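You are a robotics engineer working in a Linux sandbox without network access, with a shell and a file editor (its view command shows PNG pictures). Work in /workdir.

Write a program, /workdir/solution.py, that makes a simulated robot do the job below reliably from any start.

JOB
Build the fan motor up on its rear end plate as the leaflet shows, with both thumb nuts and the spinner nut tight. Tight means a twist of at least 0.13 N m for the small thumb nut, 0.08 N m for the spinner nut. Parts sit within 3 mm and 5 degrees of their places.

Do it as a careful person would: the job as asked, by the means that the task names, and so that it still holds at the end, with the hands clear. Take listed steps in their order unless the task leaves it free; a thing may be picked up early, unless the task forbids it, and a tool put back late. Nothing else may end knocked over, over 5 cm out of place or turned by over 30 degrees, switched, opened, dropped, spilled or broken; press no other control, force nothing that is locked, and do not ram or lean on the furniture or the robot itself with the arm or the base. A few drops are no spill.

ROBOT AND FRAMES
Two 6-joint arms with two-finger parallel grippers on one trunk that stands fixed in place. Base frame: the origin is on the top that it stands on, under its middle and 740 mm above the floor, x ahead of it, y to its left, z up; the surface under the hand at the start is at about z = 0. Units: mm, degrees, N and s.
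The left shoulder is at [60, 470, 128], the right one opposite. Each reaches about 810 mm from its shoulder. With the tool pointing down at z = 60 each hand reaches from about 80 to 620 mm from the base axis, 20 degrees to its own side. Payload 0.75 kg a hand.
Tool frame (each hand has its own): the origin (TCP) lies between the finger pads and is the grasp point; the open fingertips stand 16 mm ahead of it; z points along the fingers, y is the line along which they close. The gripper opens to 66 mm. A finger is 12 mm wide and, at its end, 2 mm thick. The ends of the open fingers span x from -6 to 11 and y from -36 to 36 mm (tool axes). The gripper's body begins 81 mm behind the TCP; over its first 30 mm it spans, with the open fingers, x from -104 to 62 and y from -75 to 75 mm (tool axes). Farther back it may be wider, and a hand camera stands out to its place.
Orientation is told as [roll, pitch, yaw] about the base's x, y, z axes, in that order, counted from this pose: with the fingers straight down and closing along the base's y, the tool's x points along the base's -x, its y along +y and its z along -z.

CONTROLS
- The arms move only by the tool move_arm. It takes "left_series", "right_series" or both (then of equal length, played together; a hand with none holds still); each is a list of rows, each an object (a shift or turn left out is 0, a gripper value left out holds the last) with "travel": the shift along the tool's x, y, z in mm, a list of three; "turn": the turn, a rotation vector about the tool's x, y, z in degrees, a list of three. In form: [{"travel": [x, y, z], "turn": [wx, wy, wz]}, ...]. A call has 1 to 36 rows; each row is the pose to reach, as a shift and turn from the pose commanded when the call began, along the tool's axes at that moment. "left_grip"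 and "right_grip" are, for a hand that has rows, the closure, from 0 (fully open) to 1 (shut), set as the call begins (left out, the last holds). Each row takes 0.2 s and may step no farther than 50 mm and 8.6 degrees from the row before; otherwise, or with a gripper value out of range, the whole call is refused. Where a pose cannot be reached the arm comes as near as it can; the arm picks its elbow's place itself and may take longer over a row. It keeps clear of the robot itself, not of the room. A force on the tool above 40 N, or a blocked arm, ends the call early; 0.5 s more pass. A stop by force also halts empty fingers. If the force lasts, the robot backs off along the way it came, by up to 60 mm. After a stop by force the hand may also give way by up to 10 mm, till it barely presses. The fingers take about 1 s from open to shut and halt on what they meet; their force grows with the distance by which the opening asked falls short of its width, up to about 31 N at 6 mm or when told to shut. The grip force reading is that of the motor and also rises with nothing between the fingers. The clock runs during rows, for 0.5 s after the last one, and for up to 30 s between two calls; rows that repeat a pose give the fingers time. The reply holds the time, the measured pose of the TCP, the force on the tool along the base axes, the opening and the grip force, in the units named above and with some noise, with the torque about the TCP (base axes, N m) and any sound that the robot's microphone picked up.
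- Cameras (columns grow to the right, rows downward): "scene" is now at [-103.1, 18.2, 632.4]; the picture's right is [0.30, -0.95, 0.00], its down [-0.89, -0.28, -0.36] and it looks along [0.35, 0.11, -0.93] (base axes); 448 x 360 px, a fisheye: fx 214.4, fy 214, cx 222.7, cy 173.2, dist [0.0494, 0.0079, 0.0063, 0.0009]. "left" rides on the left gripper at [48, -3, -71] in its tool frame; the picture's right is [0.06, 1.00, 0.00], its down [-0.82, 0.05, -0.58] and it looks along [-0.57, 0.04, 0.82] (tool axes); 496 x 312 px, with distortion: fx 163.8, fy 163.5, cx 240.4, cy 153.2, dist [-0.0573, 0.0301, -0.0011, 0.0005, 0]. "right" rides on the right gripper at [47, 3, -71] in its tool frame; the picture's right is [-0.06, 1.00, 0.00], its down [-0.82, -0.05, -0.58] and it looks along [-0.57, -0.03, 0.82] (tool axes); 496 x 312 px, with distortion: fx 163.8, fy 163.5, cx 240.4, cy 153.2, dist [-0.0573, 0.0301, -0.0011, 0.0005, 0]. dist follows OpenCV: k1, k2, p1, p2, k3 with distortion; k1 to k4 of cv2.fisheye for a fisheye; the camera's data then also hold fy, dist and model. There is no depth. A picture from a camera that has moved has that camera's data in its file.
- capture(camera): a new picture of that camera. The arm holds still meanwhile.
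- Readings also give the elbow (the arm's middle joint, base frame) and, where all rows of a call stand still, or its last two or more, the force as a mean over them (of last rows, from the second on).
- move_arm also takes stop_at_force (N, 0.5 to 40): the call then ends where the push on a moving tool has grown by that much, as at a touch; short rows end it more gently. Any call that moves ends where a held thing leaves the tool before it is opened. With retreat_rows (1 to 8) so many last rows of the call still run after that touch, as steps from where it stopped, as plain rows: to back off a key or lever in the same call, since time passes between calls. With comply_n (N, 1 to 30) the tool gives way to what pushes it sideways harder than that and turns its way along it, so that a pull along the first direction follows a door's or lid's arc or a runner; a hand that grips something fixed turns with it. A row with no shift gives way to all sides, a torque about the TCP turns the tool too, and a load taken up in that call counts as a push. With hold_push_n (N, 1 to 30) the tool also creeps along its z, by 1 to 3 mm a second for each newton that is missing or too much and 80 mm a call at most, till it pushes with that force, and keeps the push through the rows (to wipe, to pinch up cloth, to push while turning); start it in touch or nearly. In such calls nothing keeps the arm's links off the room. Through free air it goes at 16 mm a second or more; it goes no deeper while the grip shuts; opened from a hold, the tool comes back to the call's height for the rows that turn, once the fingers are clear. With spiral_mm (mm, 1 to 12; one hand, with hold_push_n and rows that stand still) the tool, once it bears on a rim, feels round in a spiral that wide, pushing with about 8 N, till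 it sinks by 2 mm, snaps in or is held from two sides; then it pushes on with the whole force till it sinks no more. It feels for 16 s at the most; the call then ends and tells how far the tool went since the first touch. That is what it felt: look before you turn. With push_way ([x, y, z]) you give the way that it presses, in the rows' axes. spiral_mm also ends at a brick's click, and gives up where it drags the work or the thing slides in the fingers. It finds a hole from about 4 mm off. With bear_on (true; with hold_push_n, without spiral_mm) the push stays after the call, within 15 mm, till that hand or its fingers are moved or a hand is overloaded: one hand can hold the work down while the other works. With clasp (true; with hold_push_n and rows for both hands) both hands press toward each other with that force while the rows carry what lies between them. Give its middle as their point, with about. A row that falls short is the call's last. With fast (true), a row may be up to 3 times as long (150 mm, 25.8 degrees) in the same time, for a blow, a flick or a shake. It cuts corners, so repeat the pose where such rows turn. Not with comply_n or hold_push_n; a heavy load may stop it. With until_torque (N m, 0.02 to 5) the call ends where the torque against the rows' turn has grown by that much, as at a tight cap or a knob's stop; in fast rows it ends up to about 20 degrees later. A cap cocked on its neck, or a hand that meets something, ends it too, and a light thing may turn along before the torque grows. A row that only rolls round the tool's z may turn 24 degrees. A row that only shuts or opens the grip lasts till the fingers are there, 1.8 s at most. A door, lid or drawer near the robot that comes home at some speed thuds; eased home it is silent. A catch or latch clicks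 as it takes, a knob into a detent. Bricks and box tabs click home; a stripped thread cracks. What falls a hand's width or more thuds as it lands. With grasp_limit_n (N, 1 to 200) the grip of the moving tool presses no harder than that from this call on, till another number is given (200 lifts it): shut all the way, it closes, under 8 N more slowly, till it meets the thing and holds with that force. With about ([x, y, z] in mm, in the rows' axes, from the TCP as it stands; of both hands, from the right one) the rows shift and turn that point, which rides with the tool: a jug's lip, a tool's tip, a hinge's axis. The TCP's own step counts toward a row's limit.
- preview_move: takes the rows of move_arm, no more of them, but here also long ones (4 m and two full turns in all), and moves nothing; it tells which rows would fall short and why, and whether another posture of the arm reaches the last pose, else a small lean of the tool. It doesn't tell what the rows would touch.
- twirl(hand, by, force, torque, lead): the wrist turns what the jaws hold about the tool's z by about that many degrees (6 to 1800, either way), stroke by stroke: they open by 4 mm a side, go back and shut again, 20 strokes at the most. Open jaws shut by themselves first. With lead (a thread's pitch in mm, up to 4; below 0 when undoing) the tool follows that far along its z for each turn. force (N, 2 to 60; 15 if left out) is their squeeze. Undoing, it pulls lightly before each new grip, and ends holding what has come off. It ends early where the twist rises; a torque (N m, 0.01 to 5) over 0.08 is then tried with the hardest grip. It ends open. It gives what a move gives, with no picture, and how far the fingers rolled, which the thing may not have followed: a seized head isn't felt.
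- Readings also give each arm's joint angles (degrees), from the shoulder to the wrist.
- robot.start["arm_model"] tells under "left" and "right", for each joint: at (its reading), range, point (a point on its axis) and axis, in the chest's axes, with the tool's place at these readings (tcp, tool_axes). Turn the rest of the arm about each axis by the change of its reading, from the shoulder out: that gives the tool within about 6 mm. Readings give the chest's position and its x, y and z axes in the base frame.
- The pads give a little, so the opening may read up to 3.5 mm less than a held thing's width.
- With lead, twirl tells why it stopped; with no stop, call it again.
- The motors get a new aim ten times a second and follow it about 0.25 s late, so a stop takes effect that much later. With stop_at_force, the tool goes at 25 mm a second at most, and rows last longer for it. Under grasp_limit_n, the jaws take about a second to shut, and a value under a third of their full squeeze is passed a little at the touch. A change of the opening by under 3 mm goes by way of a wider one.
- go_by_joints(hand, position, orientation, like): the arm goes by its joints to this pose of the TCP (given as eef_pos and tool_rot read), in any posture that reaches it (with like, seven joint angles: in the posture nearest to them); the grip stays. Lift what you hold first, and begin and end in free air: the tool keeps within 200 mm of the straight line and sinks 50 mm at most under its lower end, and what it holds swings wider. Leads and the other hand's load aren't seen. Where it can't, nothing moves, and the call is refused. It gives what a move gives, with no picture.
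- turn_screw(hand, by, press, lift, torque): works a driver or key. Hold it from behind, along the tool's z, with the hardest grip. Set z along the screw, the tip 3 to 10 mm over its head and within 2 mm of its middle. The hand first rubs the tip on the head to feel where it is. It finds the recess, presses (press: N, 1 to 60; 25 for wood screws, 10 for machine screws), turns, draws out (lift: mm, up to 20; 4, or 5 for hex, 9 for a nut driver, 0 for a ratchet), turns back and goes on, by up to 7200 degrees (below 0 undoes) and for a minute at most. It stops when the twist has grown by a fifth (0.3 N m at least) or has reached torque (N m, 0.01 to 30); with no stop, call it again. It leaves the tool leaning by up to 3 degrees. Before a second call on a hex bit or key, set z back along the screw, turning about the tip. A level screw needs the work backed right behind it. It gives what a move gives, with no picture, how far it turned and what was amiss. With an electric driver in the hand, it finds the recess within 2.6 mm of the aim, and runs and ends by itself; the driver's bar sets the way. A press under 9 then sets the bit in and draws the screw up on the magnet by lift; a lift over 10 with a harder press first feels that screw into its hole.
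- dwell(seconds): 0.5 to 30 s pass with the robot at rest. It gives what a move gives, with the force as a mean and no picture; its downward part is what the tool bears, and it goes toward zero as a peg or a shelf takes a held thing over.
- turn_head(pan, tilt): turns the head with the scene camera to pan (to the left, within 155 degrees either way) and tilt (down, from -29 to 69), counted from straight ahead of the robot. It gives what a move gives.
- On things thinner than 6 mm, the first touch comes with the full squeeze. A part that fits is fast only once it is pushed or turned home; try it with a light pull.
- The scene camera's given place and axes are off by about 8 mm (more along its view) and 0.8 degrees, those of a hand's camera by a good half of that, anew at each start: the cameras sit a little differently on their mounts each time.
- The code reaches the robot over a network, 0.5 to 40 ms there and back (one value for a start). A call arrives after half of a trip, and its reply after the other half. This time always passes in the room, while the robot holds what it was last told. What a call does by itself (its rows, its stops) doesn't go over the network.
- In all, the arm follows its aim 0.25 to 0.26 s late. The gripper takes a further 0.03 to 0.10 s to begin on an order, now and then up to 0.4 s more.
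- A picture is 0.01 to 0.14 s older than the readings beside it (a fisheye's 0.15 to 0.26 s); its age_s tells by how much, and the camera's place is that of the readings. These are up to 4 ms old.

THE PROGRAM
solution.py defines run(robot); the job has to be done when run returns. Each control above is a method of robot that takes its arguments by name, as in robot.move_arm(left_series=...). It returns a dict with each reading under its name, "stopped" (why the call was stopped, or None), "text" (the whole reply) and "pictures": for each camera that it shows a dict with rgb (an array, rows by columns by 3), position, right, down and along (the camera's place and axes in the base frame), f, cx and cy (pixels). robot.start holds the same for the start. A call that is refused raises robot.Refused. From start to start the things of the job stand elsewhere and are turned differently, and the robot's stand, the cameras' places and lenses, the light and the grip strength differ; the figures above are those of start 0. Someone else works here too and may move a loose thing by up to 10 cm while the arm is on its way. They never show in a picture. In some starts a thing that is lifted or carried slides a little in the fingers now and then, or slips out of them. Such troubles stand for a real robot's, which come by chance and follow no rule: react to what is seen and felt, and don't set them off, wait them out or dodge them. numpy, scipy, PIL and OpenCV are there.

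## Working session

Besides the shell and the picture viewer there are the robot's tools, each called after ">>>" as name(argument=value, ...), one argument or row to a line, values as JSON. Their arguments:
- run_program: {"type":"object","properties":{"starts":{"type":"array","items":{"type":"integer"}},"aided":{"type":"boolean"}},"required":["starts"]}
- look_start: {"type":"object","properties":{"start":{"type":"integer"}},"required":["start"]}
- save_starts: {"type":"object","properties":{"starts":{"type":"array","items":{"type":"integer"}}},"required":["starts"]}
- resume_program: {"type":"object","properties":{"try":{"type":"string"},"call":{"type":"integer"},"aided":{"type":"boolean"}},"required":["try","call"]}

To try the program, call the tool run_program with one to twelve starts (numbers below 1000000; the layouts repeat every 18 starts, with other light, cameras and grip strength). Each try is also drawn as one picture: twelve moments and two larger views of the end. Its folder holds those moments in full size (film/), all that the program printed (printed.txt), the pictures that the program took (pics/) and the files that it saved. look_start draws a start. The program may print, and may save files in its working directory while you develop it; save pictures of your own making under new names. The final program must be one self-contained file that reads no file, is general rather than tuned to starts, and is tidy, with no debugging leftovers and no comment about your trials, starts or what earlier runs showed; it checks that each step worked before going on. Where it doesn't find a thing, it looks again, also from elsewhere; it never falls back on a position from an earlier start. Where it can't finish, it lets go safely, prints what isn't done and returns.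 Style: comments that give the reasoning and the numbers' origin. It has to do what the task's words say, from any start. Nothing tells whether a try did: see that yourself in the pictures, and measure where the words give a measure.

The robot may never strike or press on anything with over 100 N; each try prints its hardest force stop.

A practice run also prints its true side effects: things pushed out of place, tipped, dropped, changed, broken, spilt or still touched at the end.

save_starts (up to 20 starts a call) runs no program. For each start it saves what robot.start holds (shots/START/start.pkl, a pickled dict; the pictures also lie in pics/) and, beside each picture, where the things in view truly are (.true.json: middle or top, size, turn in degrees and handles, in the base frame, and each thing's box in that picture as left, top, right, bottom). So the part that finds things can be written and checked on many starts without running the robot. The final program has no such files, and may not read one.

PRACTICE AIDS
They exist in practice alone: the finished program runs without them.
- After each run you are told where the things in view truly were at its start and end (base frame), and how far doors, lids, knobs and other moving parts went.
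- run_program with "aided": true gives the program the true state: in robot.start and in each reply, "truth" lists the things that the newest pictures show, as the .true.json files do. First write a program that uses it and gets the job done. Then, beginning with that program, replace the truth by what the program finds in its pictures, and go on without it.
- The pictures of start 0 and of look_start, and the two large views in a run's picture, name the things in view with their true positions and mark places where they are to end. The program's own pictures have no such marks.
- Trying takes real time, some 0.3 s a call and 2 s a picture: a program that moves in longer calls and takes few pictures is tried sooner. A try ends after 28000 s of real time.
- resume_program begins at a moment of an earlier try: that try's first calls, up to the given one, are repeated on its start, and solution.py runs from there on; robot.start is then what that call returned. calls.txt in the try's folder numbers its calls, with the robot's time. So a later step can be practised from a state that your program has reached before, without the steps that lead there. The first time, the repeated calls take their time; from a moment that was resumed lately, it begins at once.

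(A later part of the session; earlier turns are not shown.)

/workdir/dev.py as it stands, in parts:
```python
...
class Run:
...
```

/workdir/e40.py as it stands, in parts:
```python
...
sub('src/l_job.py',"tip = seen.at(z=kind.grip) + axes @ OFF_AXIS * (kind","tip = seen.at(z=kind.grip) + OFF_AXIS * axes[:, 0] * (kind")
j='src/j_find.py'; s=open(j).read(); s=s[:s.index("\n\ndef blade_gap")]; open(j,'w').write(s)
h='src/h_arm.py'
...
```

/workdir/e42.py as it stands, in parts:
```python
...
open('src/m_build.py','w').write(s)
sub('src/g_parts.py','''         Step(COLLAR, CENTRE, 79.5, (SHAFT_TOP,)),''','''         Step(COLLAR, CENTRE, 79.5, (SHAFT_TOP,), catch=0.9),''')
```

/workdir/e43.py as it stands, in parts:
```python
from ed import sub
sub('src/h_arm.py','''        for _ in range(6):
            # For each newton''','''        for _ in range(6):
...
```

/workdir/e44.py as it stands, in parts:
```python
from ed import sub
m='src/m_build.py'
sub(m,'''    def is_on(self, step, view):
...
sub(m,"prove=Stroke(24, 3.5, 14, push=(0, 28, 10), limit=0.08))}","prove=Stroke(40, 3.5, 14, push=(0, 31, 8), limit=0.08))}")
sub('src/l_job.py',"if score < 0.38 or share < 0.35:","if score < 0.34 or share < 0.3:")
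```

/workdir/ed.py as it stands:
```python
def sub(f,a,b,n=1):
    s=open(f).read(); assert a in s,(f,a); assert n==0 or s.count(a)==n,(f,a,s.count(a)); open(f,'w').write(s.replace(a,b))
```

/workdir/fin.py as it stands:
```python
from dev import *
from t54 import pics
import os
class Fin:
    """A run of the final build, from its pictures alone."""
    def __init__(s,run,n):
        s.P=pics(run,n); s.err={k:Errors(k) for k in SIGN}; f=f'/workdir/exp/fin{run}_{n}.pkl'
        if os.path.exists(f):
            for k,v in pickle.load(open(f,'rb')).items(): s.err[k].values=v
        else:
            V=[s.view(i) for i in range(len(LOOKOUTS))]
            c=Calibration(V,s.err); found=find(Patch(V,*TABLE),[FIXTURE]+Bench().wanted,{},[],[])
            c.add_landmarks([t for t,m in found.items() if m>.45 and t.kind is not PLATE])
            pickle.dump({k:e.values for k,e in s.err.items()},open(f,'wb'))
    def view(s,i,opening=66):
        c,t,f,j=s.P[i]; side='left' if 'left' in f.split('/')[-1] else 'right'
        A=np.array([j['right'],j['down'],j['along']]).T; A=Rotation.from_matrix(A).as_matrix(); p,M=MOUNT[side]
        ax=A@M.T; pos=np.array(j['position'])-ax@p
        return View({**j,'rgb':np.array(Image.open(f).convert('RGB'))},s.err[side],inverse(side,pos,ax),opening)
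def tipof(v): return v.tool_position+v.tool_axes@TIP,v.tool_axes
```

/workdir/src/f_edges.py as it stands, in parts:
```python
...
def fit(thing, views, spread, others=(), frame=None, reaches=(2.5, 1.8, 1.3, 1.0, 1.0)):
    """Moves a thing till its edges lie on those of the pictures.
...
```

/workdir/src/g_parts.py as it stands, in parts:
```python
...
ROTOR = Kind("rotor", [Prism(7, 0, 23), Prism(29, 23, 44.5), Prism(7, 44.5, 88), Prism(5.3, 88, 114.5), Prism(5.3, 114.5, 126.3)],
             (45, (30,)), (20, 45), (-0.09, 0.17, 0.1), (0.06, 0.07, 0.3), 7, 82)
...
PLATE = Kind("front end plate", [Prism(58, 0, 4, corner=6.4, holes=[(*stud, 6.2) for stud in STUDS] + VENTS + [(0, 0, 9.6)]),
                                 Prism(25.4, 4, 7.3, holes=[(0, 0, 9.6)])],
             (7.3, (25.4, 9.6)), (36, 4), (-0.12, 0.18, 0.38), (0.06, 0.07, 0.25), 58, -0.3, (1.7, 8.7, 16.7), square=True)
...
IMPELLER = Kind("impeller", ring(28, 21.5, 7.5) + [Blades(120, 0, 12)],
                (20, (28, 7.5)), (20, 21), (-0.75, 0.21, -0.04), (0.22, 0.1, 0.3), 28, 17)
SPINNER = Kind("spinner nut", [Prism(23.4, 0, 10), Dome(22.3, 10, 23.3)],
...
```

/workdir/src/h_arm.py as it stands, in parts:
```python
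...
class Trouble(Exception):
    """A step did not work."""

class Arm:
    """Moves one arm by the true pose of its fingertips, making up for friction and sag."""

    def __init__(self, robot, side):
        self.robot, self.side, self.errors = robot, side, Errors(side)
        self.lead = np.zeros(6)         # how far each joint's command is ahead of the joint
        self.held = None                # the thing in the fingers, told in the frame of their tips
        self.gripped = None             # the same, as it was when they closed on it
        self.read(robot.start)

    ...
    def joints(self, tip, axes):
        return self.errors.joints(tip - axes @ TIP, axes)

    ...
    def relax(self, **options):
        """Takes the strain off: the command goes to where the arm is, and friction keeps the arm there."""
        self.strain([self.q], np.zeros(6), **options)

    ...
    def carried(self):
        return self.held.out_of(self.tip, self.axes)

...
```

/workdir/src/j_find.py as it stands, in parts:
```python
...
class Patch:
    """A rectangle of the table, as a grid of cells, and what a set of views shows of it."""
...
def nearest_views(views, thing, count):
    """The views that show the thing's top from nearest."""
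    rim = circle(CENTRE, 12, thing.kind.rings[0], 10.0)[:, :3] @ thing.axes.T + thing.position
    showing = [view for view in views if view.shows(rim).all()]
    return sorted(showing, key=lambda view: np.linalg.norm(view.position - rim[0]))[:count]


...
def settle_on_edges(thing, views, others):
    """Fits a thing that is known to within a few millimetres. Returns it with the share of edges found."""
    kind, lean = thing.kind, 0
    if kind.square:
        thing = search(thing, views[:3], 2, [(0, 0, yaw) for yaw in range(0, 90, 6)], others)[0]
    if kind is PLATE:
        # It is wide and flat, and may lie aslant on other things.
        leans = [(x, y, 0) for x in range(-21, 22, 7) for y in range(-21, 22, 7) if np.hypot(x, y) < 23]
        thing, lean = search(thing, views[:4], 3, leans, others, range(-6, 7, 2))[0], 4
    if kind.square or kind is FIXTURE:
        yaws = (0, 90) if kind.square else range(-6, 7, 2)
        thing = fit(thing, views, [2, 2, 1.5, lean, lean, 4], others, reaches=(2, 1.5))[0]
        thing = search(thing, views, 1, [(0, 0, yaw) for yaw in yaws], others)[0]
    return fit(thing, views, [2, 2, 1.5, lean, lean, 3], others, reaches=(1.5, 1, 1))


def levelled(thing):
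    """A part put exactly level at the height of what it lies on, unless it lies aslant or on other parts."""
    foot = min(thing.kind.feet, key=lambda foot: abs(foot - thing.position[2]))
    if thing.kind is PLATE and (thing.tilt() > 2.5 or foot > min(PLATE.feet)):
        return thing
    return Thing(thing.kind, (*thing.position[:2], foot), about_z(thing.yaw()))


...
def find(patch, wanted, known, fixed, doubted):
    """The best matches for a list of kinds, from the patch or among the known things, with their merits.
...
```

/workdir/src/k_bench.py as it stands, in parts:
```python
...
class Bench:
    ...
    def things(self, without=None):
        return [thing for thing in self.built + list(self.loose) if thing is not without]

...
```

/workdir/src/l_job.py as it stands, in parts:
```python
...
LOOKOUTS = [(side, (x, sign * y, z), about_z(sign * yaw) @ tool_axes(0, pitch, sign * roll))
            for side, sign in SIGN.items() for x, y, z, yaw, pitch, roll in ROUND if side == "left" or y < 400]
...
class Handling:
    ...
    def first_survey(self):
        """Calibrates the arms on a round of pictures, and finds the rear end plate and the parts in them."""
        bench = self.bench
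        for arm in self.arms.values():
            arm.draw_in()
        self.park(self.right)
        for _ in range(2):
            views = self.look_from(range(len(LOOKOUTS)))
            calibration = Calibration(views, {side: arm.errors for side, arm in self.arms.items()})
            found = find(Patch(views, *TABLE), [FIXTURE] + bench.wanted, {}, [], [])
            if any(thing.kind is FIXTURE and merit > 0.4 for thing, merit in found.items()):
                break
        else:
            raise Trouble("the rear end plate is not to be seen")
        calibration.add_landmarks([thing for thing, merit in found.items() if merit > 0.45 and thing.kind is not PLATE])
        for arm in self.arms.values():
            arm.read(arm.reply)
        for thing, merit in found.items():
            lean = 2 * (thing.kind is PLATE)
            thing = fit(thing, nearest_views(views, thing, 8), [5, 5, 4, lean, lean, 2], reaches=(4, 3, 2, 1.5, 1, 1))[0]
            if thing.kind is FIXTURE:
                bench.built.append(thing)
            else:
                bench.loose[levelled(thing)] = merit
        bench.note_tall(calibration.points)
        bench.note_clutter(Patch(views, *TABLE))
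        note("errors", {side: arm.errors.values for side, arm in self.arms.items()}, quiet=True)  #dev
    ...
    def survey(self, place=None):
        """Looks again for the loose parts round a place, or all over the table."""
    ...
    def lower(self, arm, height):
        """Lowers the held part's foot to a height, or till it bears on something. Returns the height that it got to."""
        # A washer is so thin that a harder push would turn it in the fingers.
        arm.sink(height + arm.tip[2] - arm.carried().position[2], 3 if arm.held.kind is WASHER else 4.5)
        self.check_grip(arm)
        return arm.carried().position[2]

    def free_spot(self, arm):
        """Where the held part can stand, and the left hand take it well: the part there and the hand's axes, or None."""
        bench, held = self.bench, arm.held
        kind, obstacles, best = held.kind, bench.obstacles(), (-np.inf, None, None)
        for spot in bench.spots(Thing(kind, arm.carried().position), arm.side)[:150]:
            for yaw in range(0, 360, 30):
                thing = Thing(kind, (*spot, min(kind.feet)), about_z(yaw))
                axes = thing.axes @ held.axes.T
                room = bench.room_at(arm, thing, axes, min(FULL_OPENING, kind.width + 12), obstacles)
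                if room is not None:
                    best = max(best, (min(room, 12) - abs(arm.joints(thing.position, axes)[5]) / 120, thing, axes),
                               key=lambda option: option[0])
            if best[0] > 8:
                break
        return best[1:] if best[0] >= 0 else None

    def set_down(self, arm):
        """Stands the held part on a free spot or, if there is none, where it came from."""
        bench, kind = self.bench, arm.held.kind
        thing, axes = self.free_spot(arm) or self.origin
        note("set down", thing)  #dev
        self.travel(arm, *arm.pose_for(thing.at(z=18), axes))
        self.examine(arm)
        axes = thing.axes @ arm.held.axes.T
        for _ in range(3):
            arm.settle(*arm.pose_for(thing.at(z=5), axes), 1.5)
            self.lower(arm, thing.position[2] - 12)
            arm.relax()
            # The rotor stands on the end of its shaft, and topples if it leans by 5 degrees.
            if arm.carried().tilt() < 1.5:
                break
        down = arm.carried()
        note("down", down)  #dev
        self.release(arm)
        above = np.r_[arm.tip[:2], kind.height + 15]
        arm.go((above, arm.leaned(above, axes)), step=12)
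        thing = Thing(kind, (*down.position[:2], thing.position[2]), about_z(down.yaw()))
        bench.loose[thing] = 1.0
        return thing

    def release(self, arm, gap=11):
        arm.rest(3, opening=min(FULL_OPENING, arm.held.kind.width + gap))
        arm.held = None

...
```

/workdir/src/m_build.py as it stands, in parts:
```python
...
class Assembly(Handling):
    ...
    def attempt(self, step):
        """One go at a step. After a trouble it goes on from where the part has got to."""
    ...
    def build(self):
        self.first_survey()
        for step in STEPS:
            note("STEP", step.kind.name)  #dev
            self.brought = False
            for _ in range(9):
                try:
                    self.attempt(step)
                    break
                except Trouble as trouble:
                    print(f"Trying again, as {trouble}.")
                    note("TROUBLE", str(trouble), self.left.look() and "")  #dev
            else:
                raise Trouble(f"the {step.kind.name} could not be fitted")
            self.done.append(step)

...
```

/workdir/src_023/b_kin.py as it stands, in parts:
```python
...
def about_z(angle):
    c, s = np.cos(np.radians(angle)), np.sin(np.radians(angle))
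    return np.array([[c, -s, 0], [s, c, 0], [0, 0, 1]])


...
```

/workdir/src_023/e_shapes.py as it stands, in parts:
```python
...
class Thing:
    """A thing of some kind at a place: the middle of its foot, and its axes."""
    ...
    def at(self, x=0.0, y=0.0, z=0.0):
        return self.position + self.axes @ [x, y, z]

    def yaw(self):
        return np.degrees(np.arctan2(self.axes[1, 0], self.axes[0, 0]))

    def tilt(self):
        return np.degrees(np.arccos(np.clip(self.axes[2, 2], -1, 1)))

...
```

View /workdir/v.png

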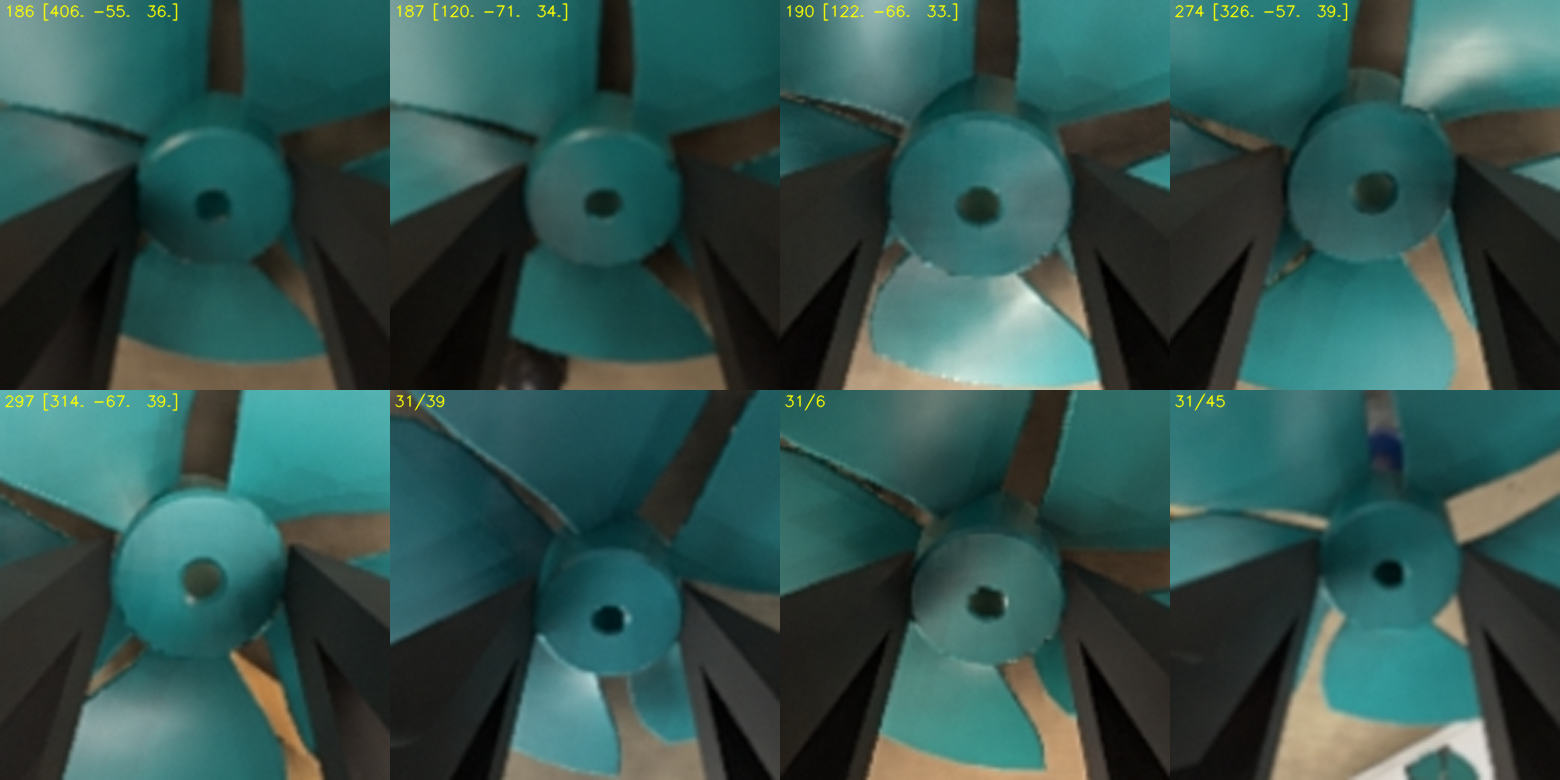

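```bash
cd /workdir && cp -r src src_bak_2100 && cat > e45.py <<'E'
from ed import sub
g='src/g_parts.py'; j='src/j_find.py'; l='src/l_job.py'; m='src/m_build.py'; h='src/h_arm.py'
sub(g,"(0.22, 0.1, 0.3), 28, 17)","(0.22, 0.1, 0.3), 28, 17, (0, 12, 24))")
sub(j,'''    if kind is PLATE:
        # It is wide and flat, and may lie aslant on other things.''','''    if kind in (PLATE, IMPELLER):
        # They are wide and flat, and may lie aslant on other things.''')
sub(j,'''        return thing
    return Thing(thing.kind, (*thing.position[:2], foot), about_z(thing.yaw()))''','''        return thing
    # The lean of the impeller's small hub is measured to about 4 degrees, its height to 0.7 mm.
    if thing.kind is IMPELLER and (thing.tilt() > 9 or thing.position[2] > 1.5):
        return thing
    return Thing(thing.kind, (*thing.at(z=thing.kind.height)[:2], foot), about_z(thing.yaw()))''')
sub(j,"unless it lies aslant or on other parts.","unless it lies aslant or on other things.")
sub(l,"lean = 2 * (thing.kind is PLATE)","lean = 2 * (thing.kind in (PLATE, IMPELLER))")
sub(l,'''                if room is not None:
                    best = max(best, (min(room, 12) - abs(arm.joints(thing.position, axes)[5]) / 120, thing, axes),
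                               key=lambda option: option[0])
''','''                if room is not None:
                    # The arm errs most along the line from its shoulder, so the rotor must not be free to swing that way.
                    roll = abs(arm.joints(thing.position, axes)[5])
                    merit = min(room, 12) - (abs(roll - 90) / 15 if kind is ROTOR else roll / 120)
                    best = max(best, (merit, thing, axes), key=lambda option: option[0])
''')
sub(l,'''            self.lower(arm, thing.position[2] - 12)
            arm.relax()
            # The rotor stands on the end of its shaft, and topples if it leans by 5 degrees.
            if arm.carried().tilt() < 1.5:
                break
''','''            # The rotor stands on the end of its shaft, and topples if it leans by 5 degrees. Pressing it
            # on the table would bend the arm aside, and the rotor with it.
            self.lower(arm, thing.position[2] - (0.5 if kind is ROTOR else 12))
            arm.relax()
            if arm.carried().tilt() < thing.tilt() + 1.3:
                break
''')
sub(l,'''        self.release(arm)
        above = np.r_''','''        self.release(arm, 18 if kind is ROTOR else 11)
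        above = np.r_''')
sub(l,'''        for _ in range(2):
            parts = [thing for thing in self.bench.loose if thing.kind is kind]
            if parts:
                return max(parts, key=lambda thing: (min(self.bench.loose[thing], 0.5),
                                                     -np.linalg.norm(thing.position - self.bench.built[0].position)))
            self.survey()
        raise Trouble(f"no {kind.name} is to be seen")
''','''        for surveys in range(4):
            if surveys:
                self.survey()
            parts = [thing for thing in self.bench.loose if thing.kind is kind]
            if parts:
                return max(parts, key=lambda thing: (min(self.bench.loose[thing], 0.5),
                                                     -np.linalg.norm(thing.position - self.bench.built[0].position)))
        raise Lost(f"no {kind.name} is to be seen standing on the table")
''')
sub(h,'''class Arm:
''','''class Lost(Trouble):
    """A part is not to be found, so that another try would not help."""


class Arm:
''')
sub(m,'''            for _ in range(9):
                try:
                    self.attempt(step)
                    break
''','''            for _ in range(14):
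                try:
                    self.attempt(step)
                    break
                except Lost:
                    raise
''')
E
PYTHONPATH=/workdir python e45.py; cat > t59.py <<'E'
from fin import *
import re
def test(V,name,lo=(200,-260),hi=(500,120)):
    t0=time.time(); f=find(Patch(V,lo,hi),[IMPELLER],{},[],[])
    for t,m in f.items():
        r=fit(t,nearest_views(V,t,8),[5,5,4,2,2,2],reaches=(4,3,2,1.5,1,1))[0]
        print(name,'z %.1f t %.0f m %.2f'%(t.position[2],t.tilt(),m),'refit z %.1f t %.0f'%(r.position[2],r.tilt()),'ASLANT'*int(levelled(t).tilt()>0),'ASLANT2'*int(levelled(r).tilt()>0),'%.1fs'%(time.time()-t0),flush=True)
part=int(sys.argv[1])
for k,d in enumerate(sorted(glob.glob('runs/0[23]*_start*'))):
    run,n=map(int,re.findall(r'\d+',d))
    if run<29 or run>31 or k%2!=part: continue
    R=Run(run,n); test([R.view(i) for i in sorted(R.pics)[:len(LOOKOUTS)]],'%d/%d'%(run,n))
if part:
    F=Fin(32,112)
    for a,b in [(0,41),(191,200),(200,239),(241,250),(252,261),(263,272),(275,284),(286,295)]: test([F.view(i) for i in range(a,b)],'112:%d'%a)
E
(python t59.py 0 > o0.txt & python t59.py 1 > o1.txt; wait); cat o0.txt o1.txt
```

```text
29/11 z 1.1 t 5 m 0.73 refit z 0.6 t 5   2.7s
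29/17 z 1.9 t 3 m 0.90 refit z 1.0 t 4 ASLANT  2.5s
29/3 z 2.3 t 3 m 0.58 refit z -0.2 t 4 ASLANT  1.4s
29/6 z -0.2 t 5 m 0.79 refit z -0.5 t 5   2.8s
30/0 z 3.3 t 2 m 0.58 refit z 2.7 t 4 ASLANT ASLANT2 2.7s
30/15 z -0.5 t 2 m 0.78 refit z -0.4 t 3   2.4s
30/17 z 2.6 t 5 m 0.89 refit z 1.8 t 5 ASLANT ASLANT2 2.5s
30/7 z 1.0 t 3 m 0.87 refit z -0.1 t 4   2.3s
31/17 z 1.9 t 4 m 0.90 refit z 1.5 t 4 ASLANT  2.5s
31/39 z 1.9 t 3 m 0.54 refit z -0.5 t 4 ASLANT  1.4s
31/45 z -0.6 t 5 m 0.91 refit z -0.8 t 6   2.3s
31/50 z -0.2 t 3 m 0.71 refit z -0.7 t 3   2.7s
29/12 z 0.6 t 2 m 0.83 refit z 0.1 t 1   2.5s
29/2 z 0.3 t 4 m 0.89 refit z 0.4 t 3   2.2s
29/5 z -0.4 t 10 m 0.70 refit z 0.1 t 8 ASLANT  2.4s
29/8 z 1.1 t 2 m 0.91 refit z 0.6 t 1   2.5s
30/10 z 1.5 t 4 m 0.69 refit z 1.0 t 3   2.1s
30/16 z 0.1 t 2 m 0.79 refit z -0.6 t 3   2.3s
30/2 z 0.4 t 2 m 0.89 refit z 0.4 t 3   2.1s
30/8 z -0.5 t 3 m 0.92 refit z -0.4 t 2   2.5s
31/37 z 0.0 t 6 m 0.84 refit z 0.1 t 5   2.4s
31/40 z 0.0 t 4 m 0.87 refit z -0.1 t 5   2.4s
31/49 z 0.2 t 3 m 0.88 refit z 0.0 t 1   2.5s
31/6 z 0.7 t 1 m 0.80 refit z -0.1 t 2   2.7s
112:0 z 0.9 t 3 m 0.81 refit z -0.2 t 4   2.5s
112:191 z 3.9 t 14 m 0.67 refit z 4.1 t 15 ASLANT ASLANT2 1.8s
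112:200 z 4.4 t 14 m 0.76 refit z 4.1 t 15 ASLANT ASLANT2 2.4s
112:241 z 2.2 t 7 m 0.84 refit z 2.5 t 9 ASLANT ASLANT2 2.1s
112:252 z 4.1 t 10 m 0.77 refit z 3.9 t 11 ASLANT ASLANT2 1.8s
112:263 z 1.7 t 4 m 0.89 refit z 1.6 t 4 ASLANT ASLANT2 2.1s
112:275 z 1.7 t 4 m 0.87 refit z 1.7 t 5 ASLANT ASLANT2 2.1s
112:286 z 2.7 t 6 m 0.89 refit z 2.2 t 7 ASLANT ASLANT2 1.9s
```

```bash
cd /workdir; ls; wc -l src/*; diff -r src src_bak_2100
```

```text
ba0.py
dev.py
devfit.py
e40.py
e41.py
e42.py
e43.py
e44.py
e45.py
ed.py
exp
fake.py
fake2.py
fin.py
fit0.py
kin.py
lg.py
mk.py
o0.txt
o1.txt
pics
runs
shots
solution.py
src
src_023
src_bak_1600
src_bak_1730
src_bak_1950
src_bak_2100
start0
t1.py
t10.py
t11.py
t12.py
t13.py
t14.py
t15.py
t16.py
t17.py
t18.py
t19.py
t2.py
t20.py
t21.py
t22.py
t23.py
t24.py
t25.py
t26.py
t27.py
t28.py
t29.py
t3.py
t30.py
t31.py
t32.py
t33.py
t34.py
t35.py
t36.py
t37.py
t38.py
t39.py
t4.py
t40.py
t41.py
t42.py
t43.py
t44.py
t45.py
t46.py
t47.py
t48.py
t49.py
t5.py
t50.py
t51.py
t52.py
t53.py
t54.py
t55.py
t56.py
t57.py
t58.py
t59.py
t6.py
t7.py
t8.py
t9.py
tools.py
v
v.png
    11 src/a_head.py
   115 src/b_kin.py
    97 src/c_view.py
   140 src/d_calib.py
   158 src/e_shapes.py
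   100 src/f_edges.py
    98 src/g_parts.py
   240 src/h_arm.py
    38 src/i_room.py
   159 src/j_find.py
   133 src/k_bench.py
   319 src/l_job.py
   324 src/m_build.py
    16 src/n_run.py
  1948 total
diff -r src/g_parts.py src_bak_2100/g_parts.py
66c66
<                 (20, (28, 7.5)), (20, 21), (-0.75, 0.21, -0.04), (0.22, 0.1, 0.3), 28, 17, (0, 12, 24))
---
>                 (20, (28, 7.5)), (20, 21), (-0.75, 0.21, -0.04), (0.22, 0.1, 0.3), 28, 17)
diff -r src/h_arm.py src_bak_2100/h_arm.py
14,17d13
< class Lost(Trouble):
<     """A part is not to be found, so that another try would not help."""
< 
< 
diff -r src/j_find.py src_bak_2100/j_find.py
94,95c94,95
<     if kind in (PLATE, IMPELLER):
<         # They are wide and flat, and may lie aslant on other things.
---
>     if kind is PLATE:
>         # It is wide and flat, and may lie aslant on other things.
106c106
<     """A part put exactly level at the height of what it lies on, unless it lies aslant or on other things."""
---
>     """A part put exactly level at the height of what it lies on, unless it lies aslant or on other parts."""
110,113c110
<     # The lean of the impeller's small hub is measured to about 4 degrees, its height to 0.7 mm.
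<     if thing.kind is IMPELLER and (thing.tilt() > 9 or thing.position[2] > 1.5):
<         return thing
<     return Thing(thing.kind, (*thing.at(z=thing.kind.height)[:2], foot), about_z(thing.yaw()))
---
>     return Thing(thing.kind, (*thing.position[:2], foot), about_z(thing.yaw()))
diff -r src/l_job.py src_bak_2100/l_job.py
82c82
<             lean = 2 * (thing.kind in (PLATE, IMPELLER))
---
>             lean = 2 * (thing.kind is PLATE)
142,144c142
<         for surveys in range(4):
<             if surveys:
<                 self.survey()
---
>         for _ in range(2):
149c147,148
<         raise Lost(f"no {kind.name} is to be seen standing on the table")
---
>             self.survey()
>         raise Trouble(f"no {kind.name} is to be seen")
264,267c263,264
<                     # The arm errs most along the line from its shoulder, so the rotor must not be free to swing that way.
<                     roll = abs(arm.joints(thing.position, axes)[5])
<                     merit = min(room, 12) - (abs(roll - 90) / 15 if kind is ROTOR else roll / 120)
<                     best = max(best, (merit, thing, axes), key=lambda option: option[0])
---
>                     best = max(best, (min(room, 12) - abs(arm.joints(thing.position, axes)[5]) / 120, thing, axes),
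>                                key=lambda option: option[0])
282,284c279
<             # The rotor stands on the end of its shaft, and topples if it leans by 5 degrees. Pressing it
<             # on the table would bend the arm aside, and the rotor with it.
<             self.lower(arm, thing.position[2] - (0.5 if kind is ROTOR else 12))
---
>             self.lower(arm, thing.position[2] - 12)
286c281,282
<             if arm.carried().tilt() < thing.tilt() + 1.3:
---
>             # The rotor stands on the end of its shaft, and topples if it leans by 5 degrees.
>             if arm.carried().tilt() < 1.5:
290c286
<         self.release(arm, 18 if kind is ROTOR else 11)
---
>         self.release(arm)
diff -r src/m_build.py src_bak_2100/m_build.py
300c300
<             for _ in range(14):
---
>             for _ in range(9):
304,305d303
<                 except Lost:
<                     raise
```

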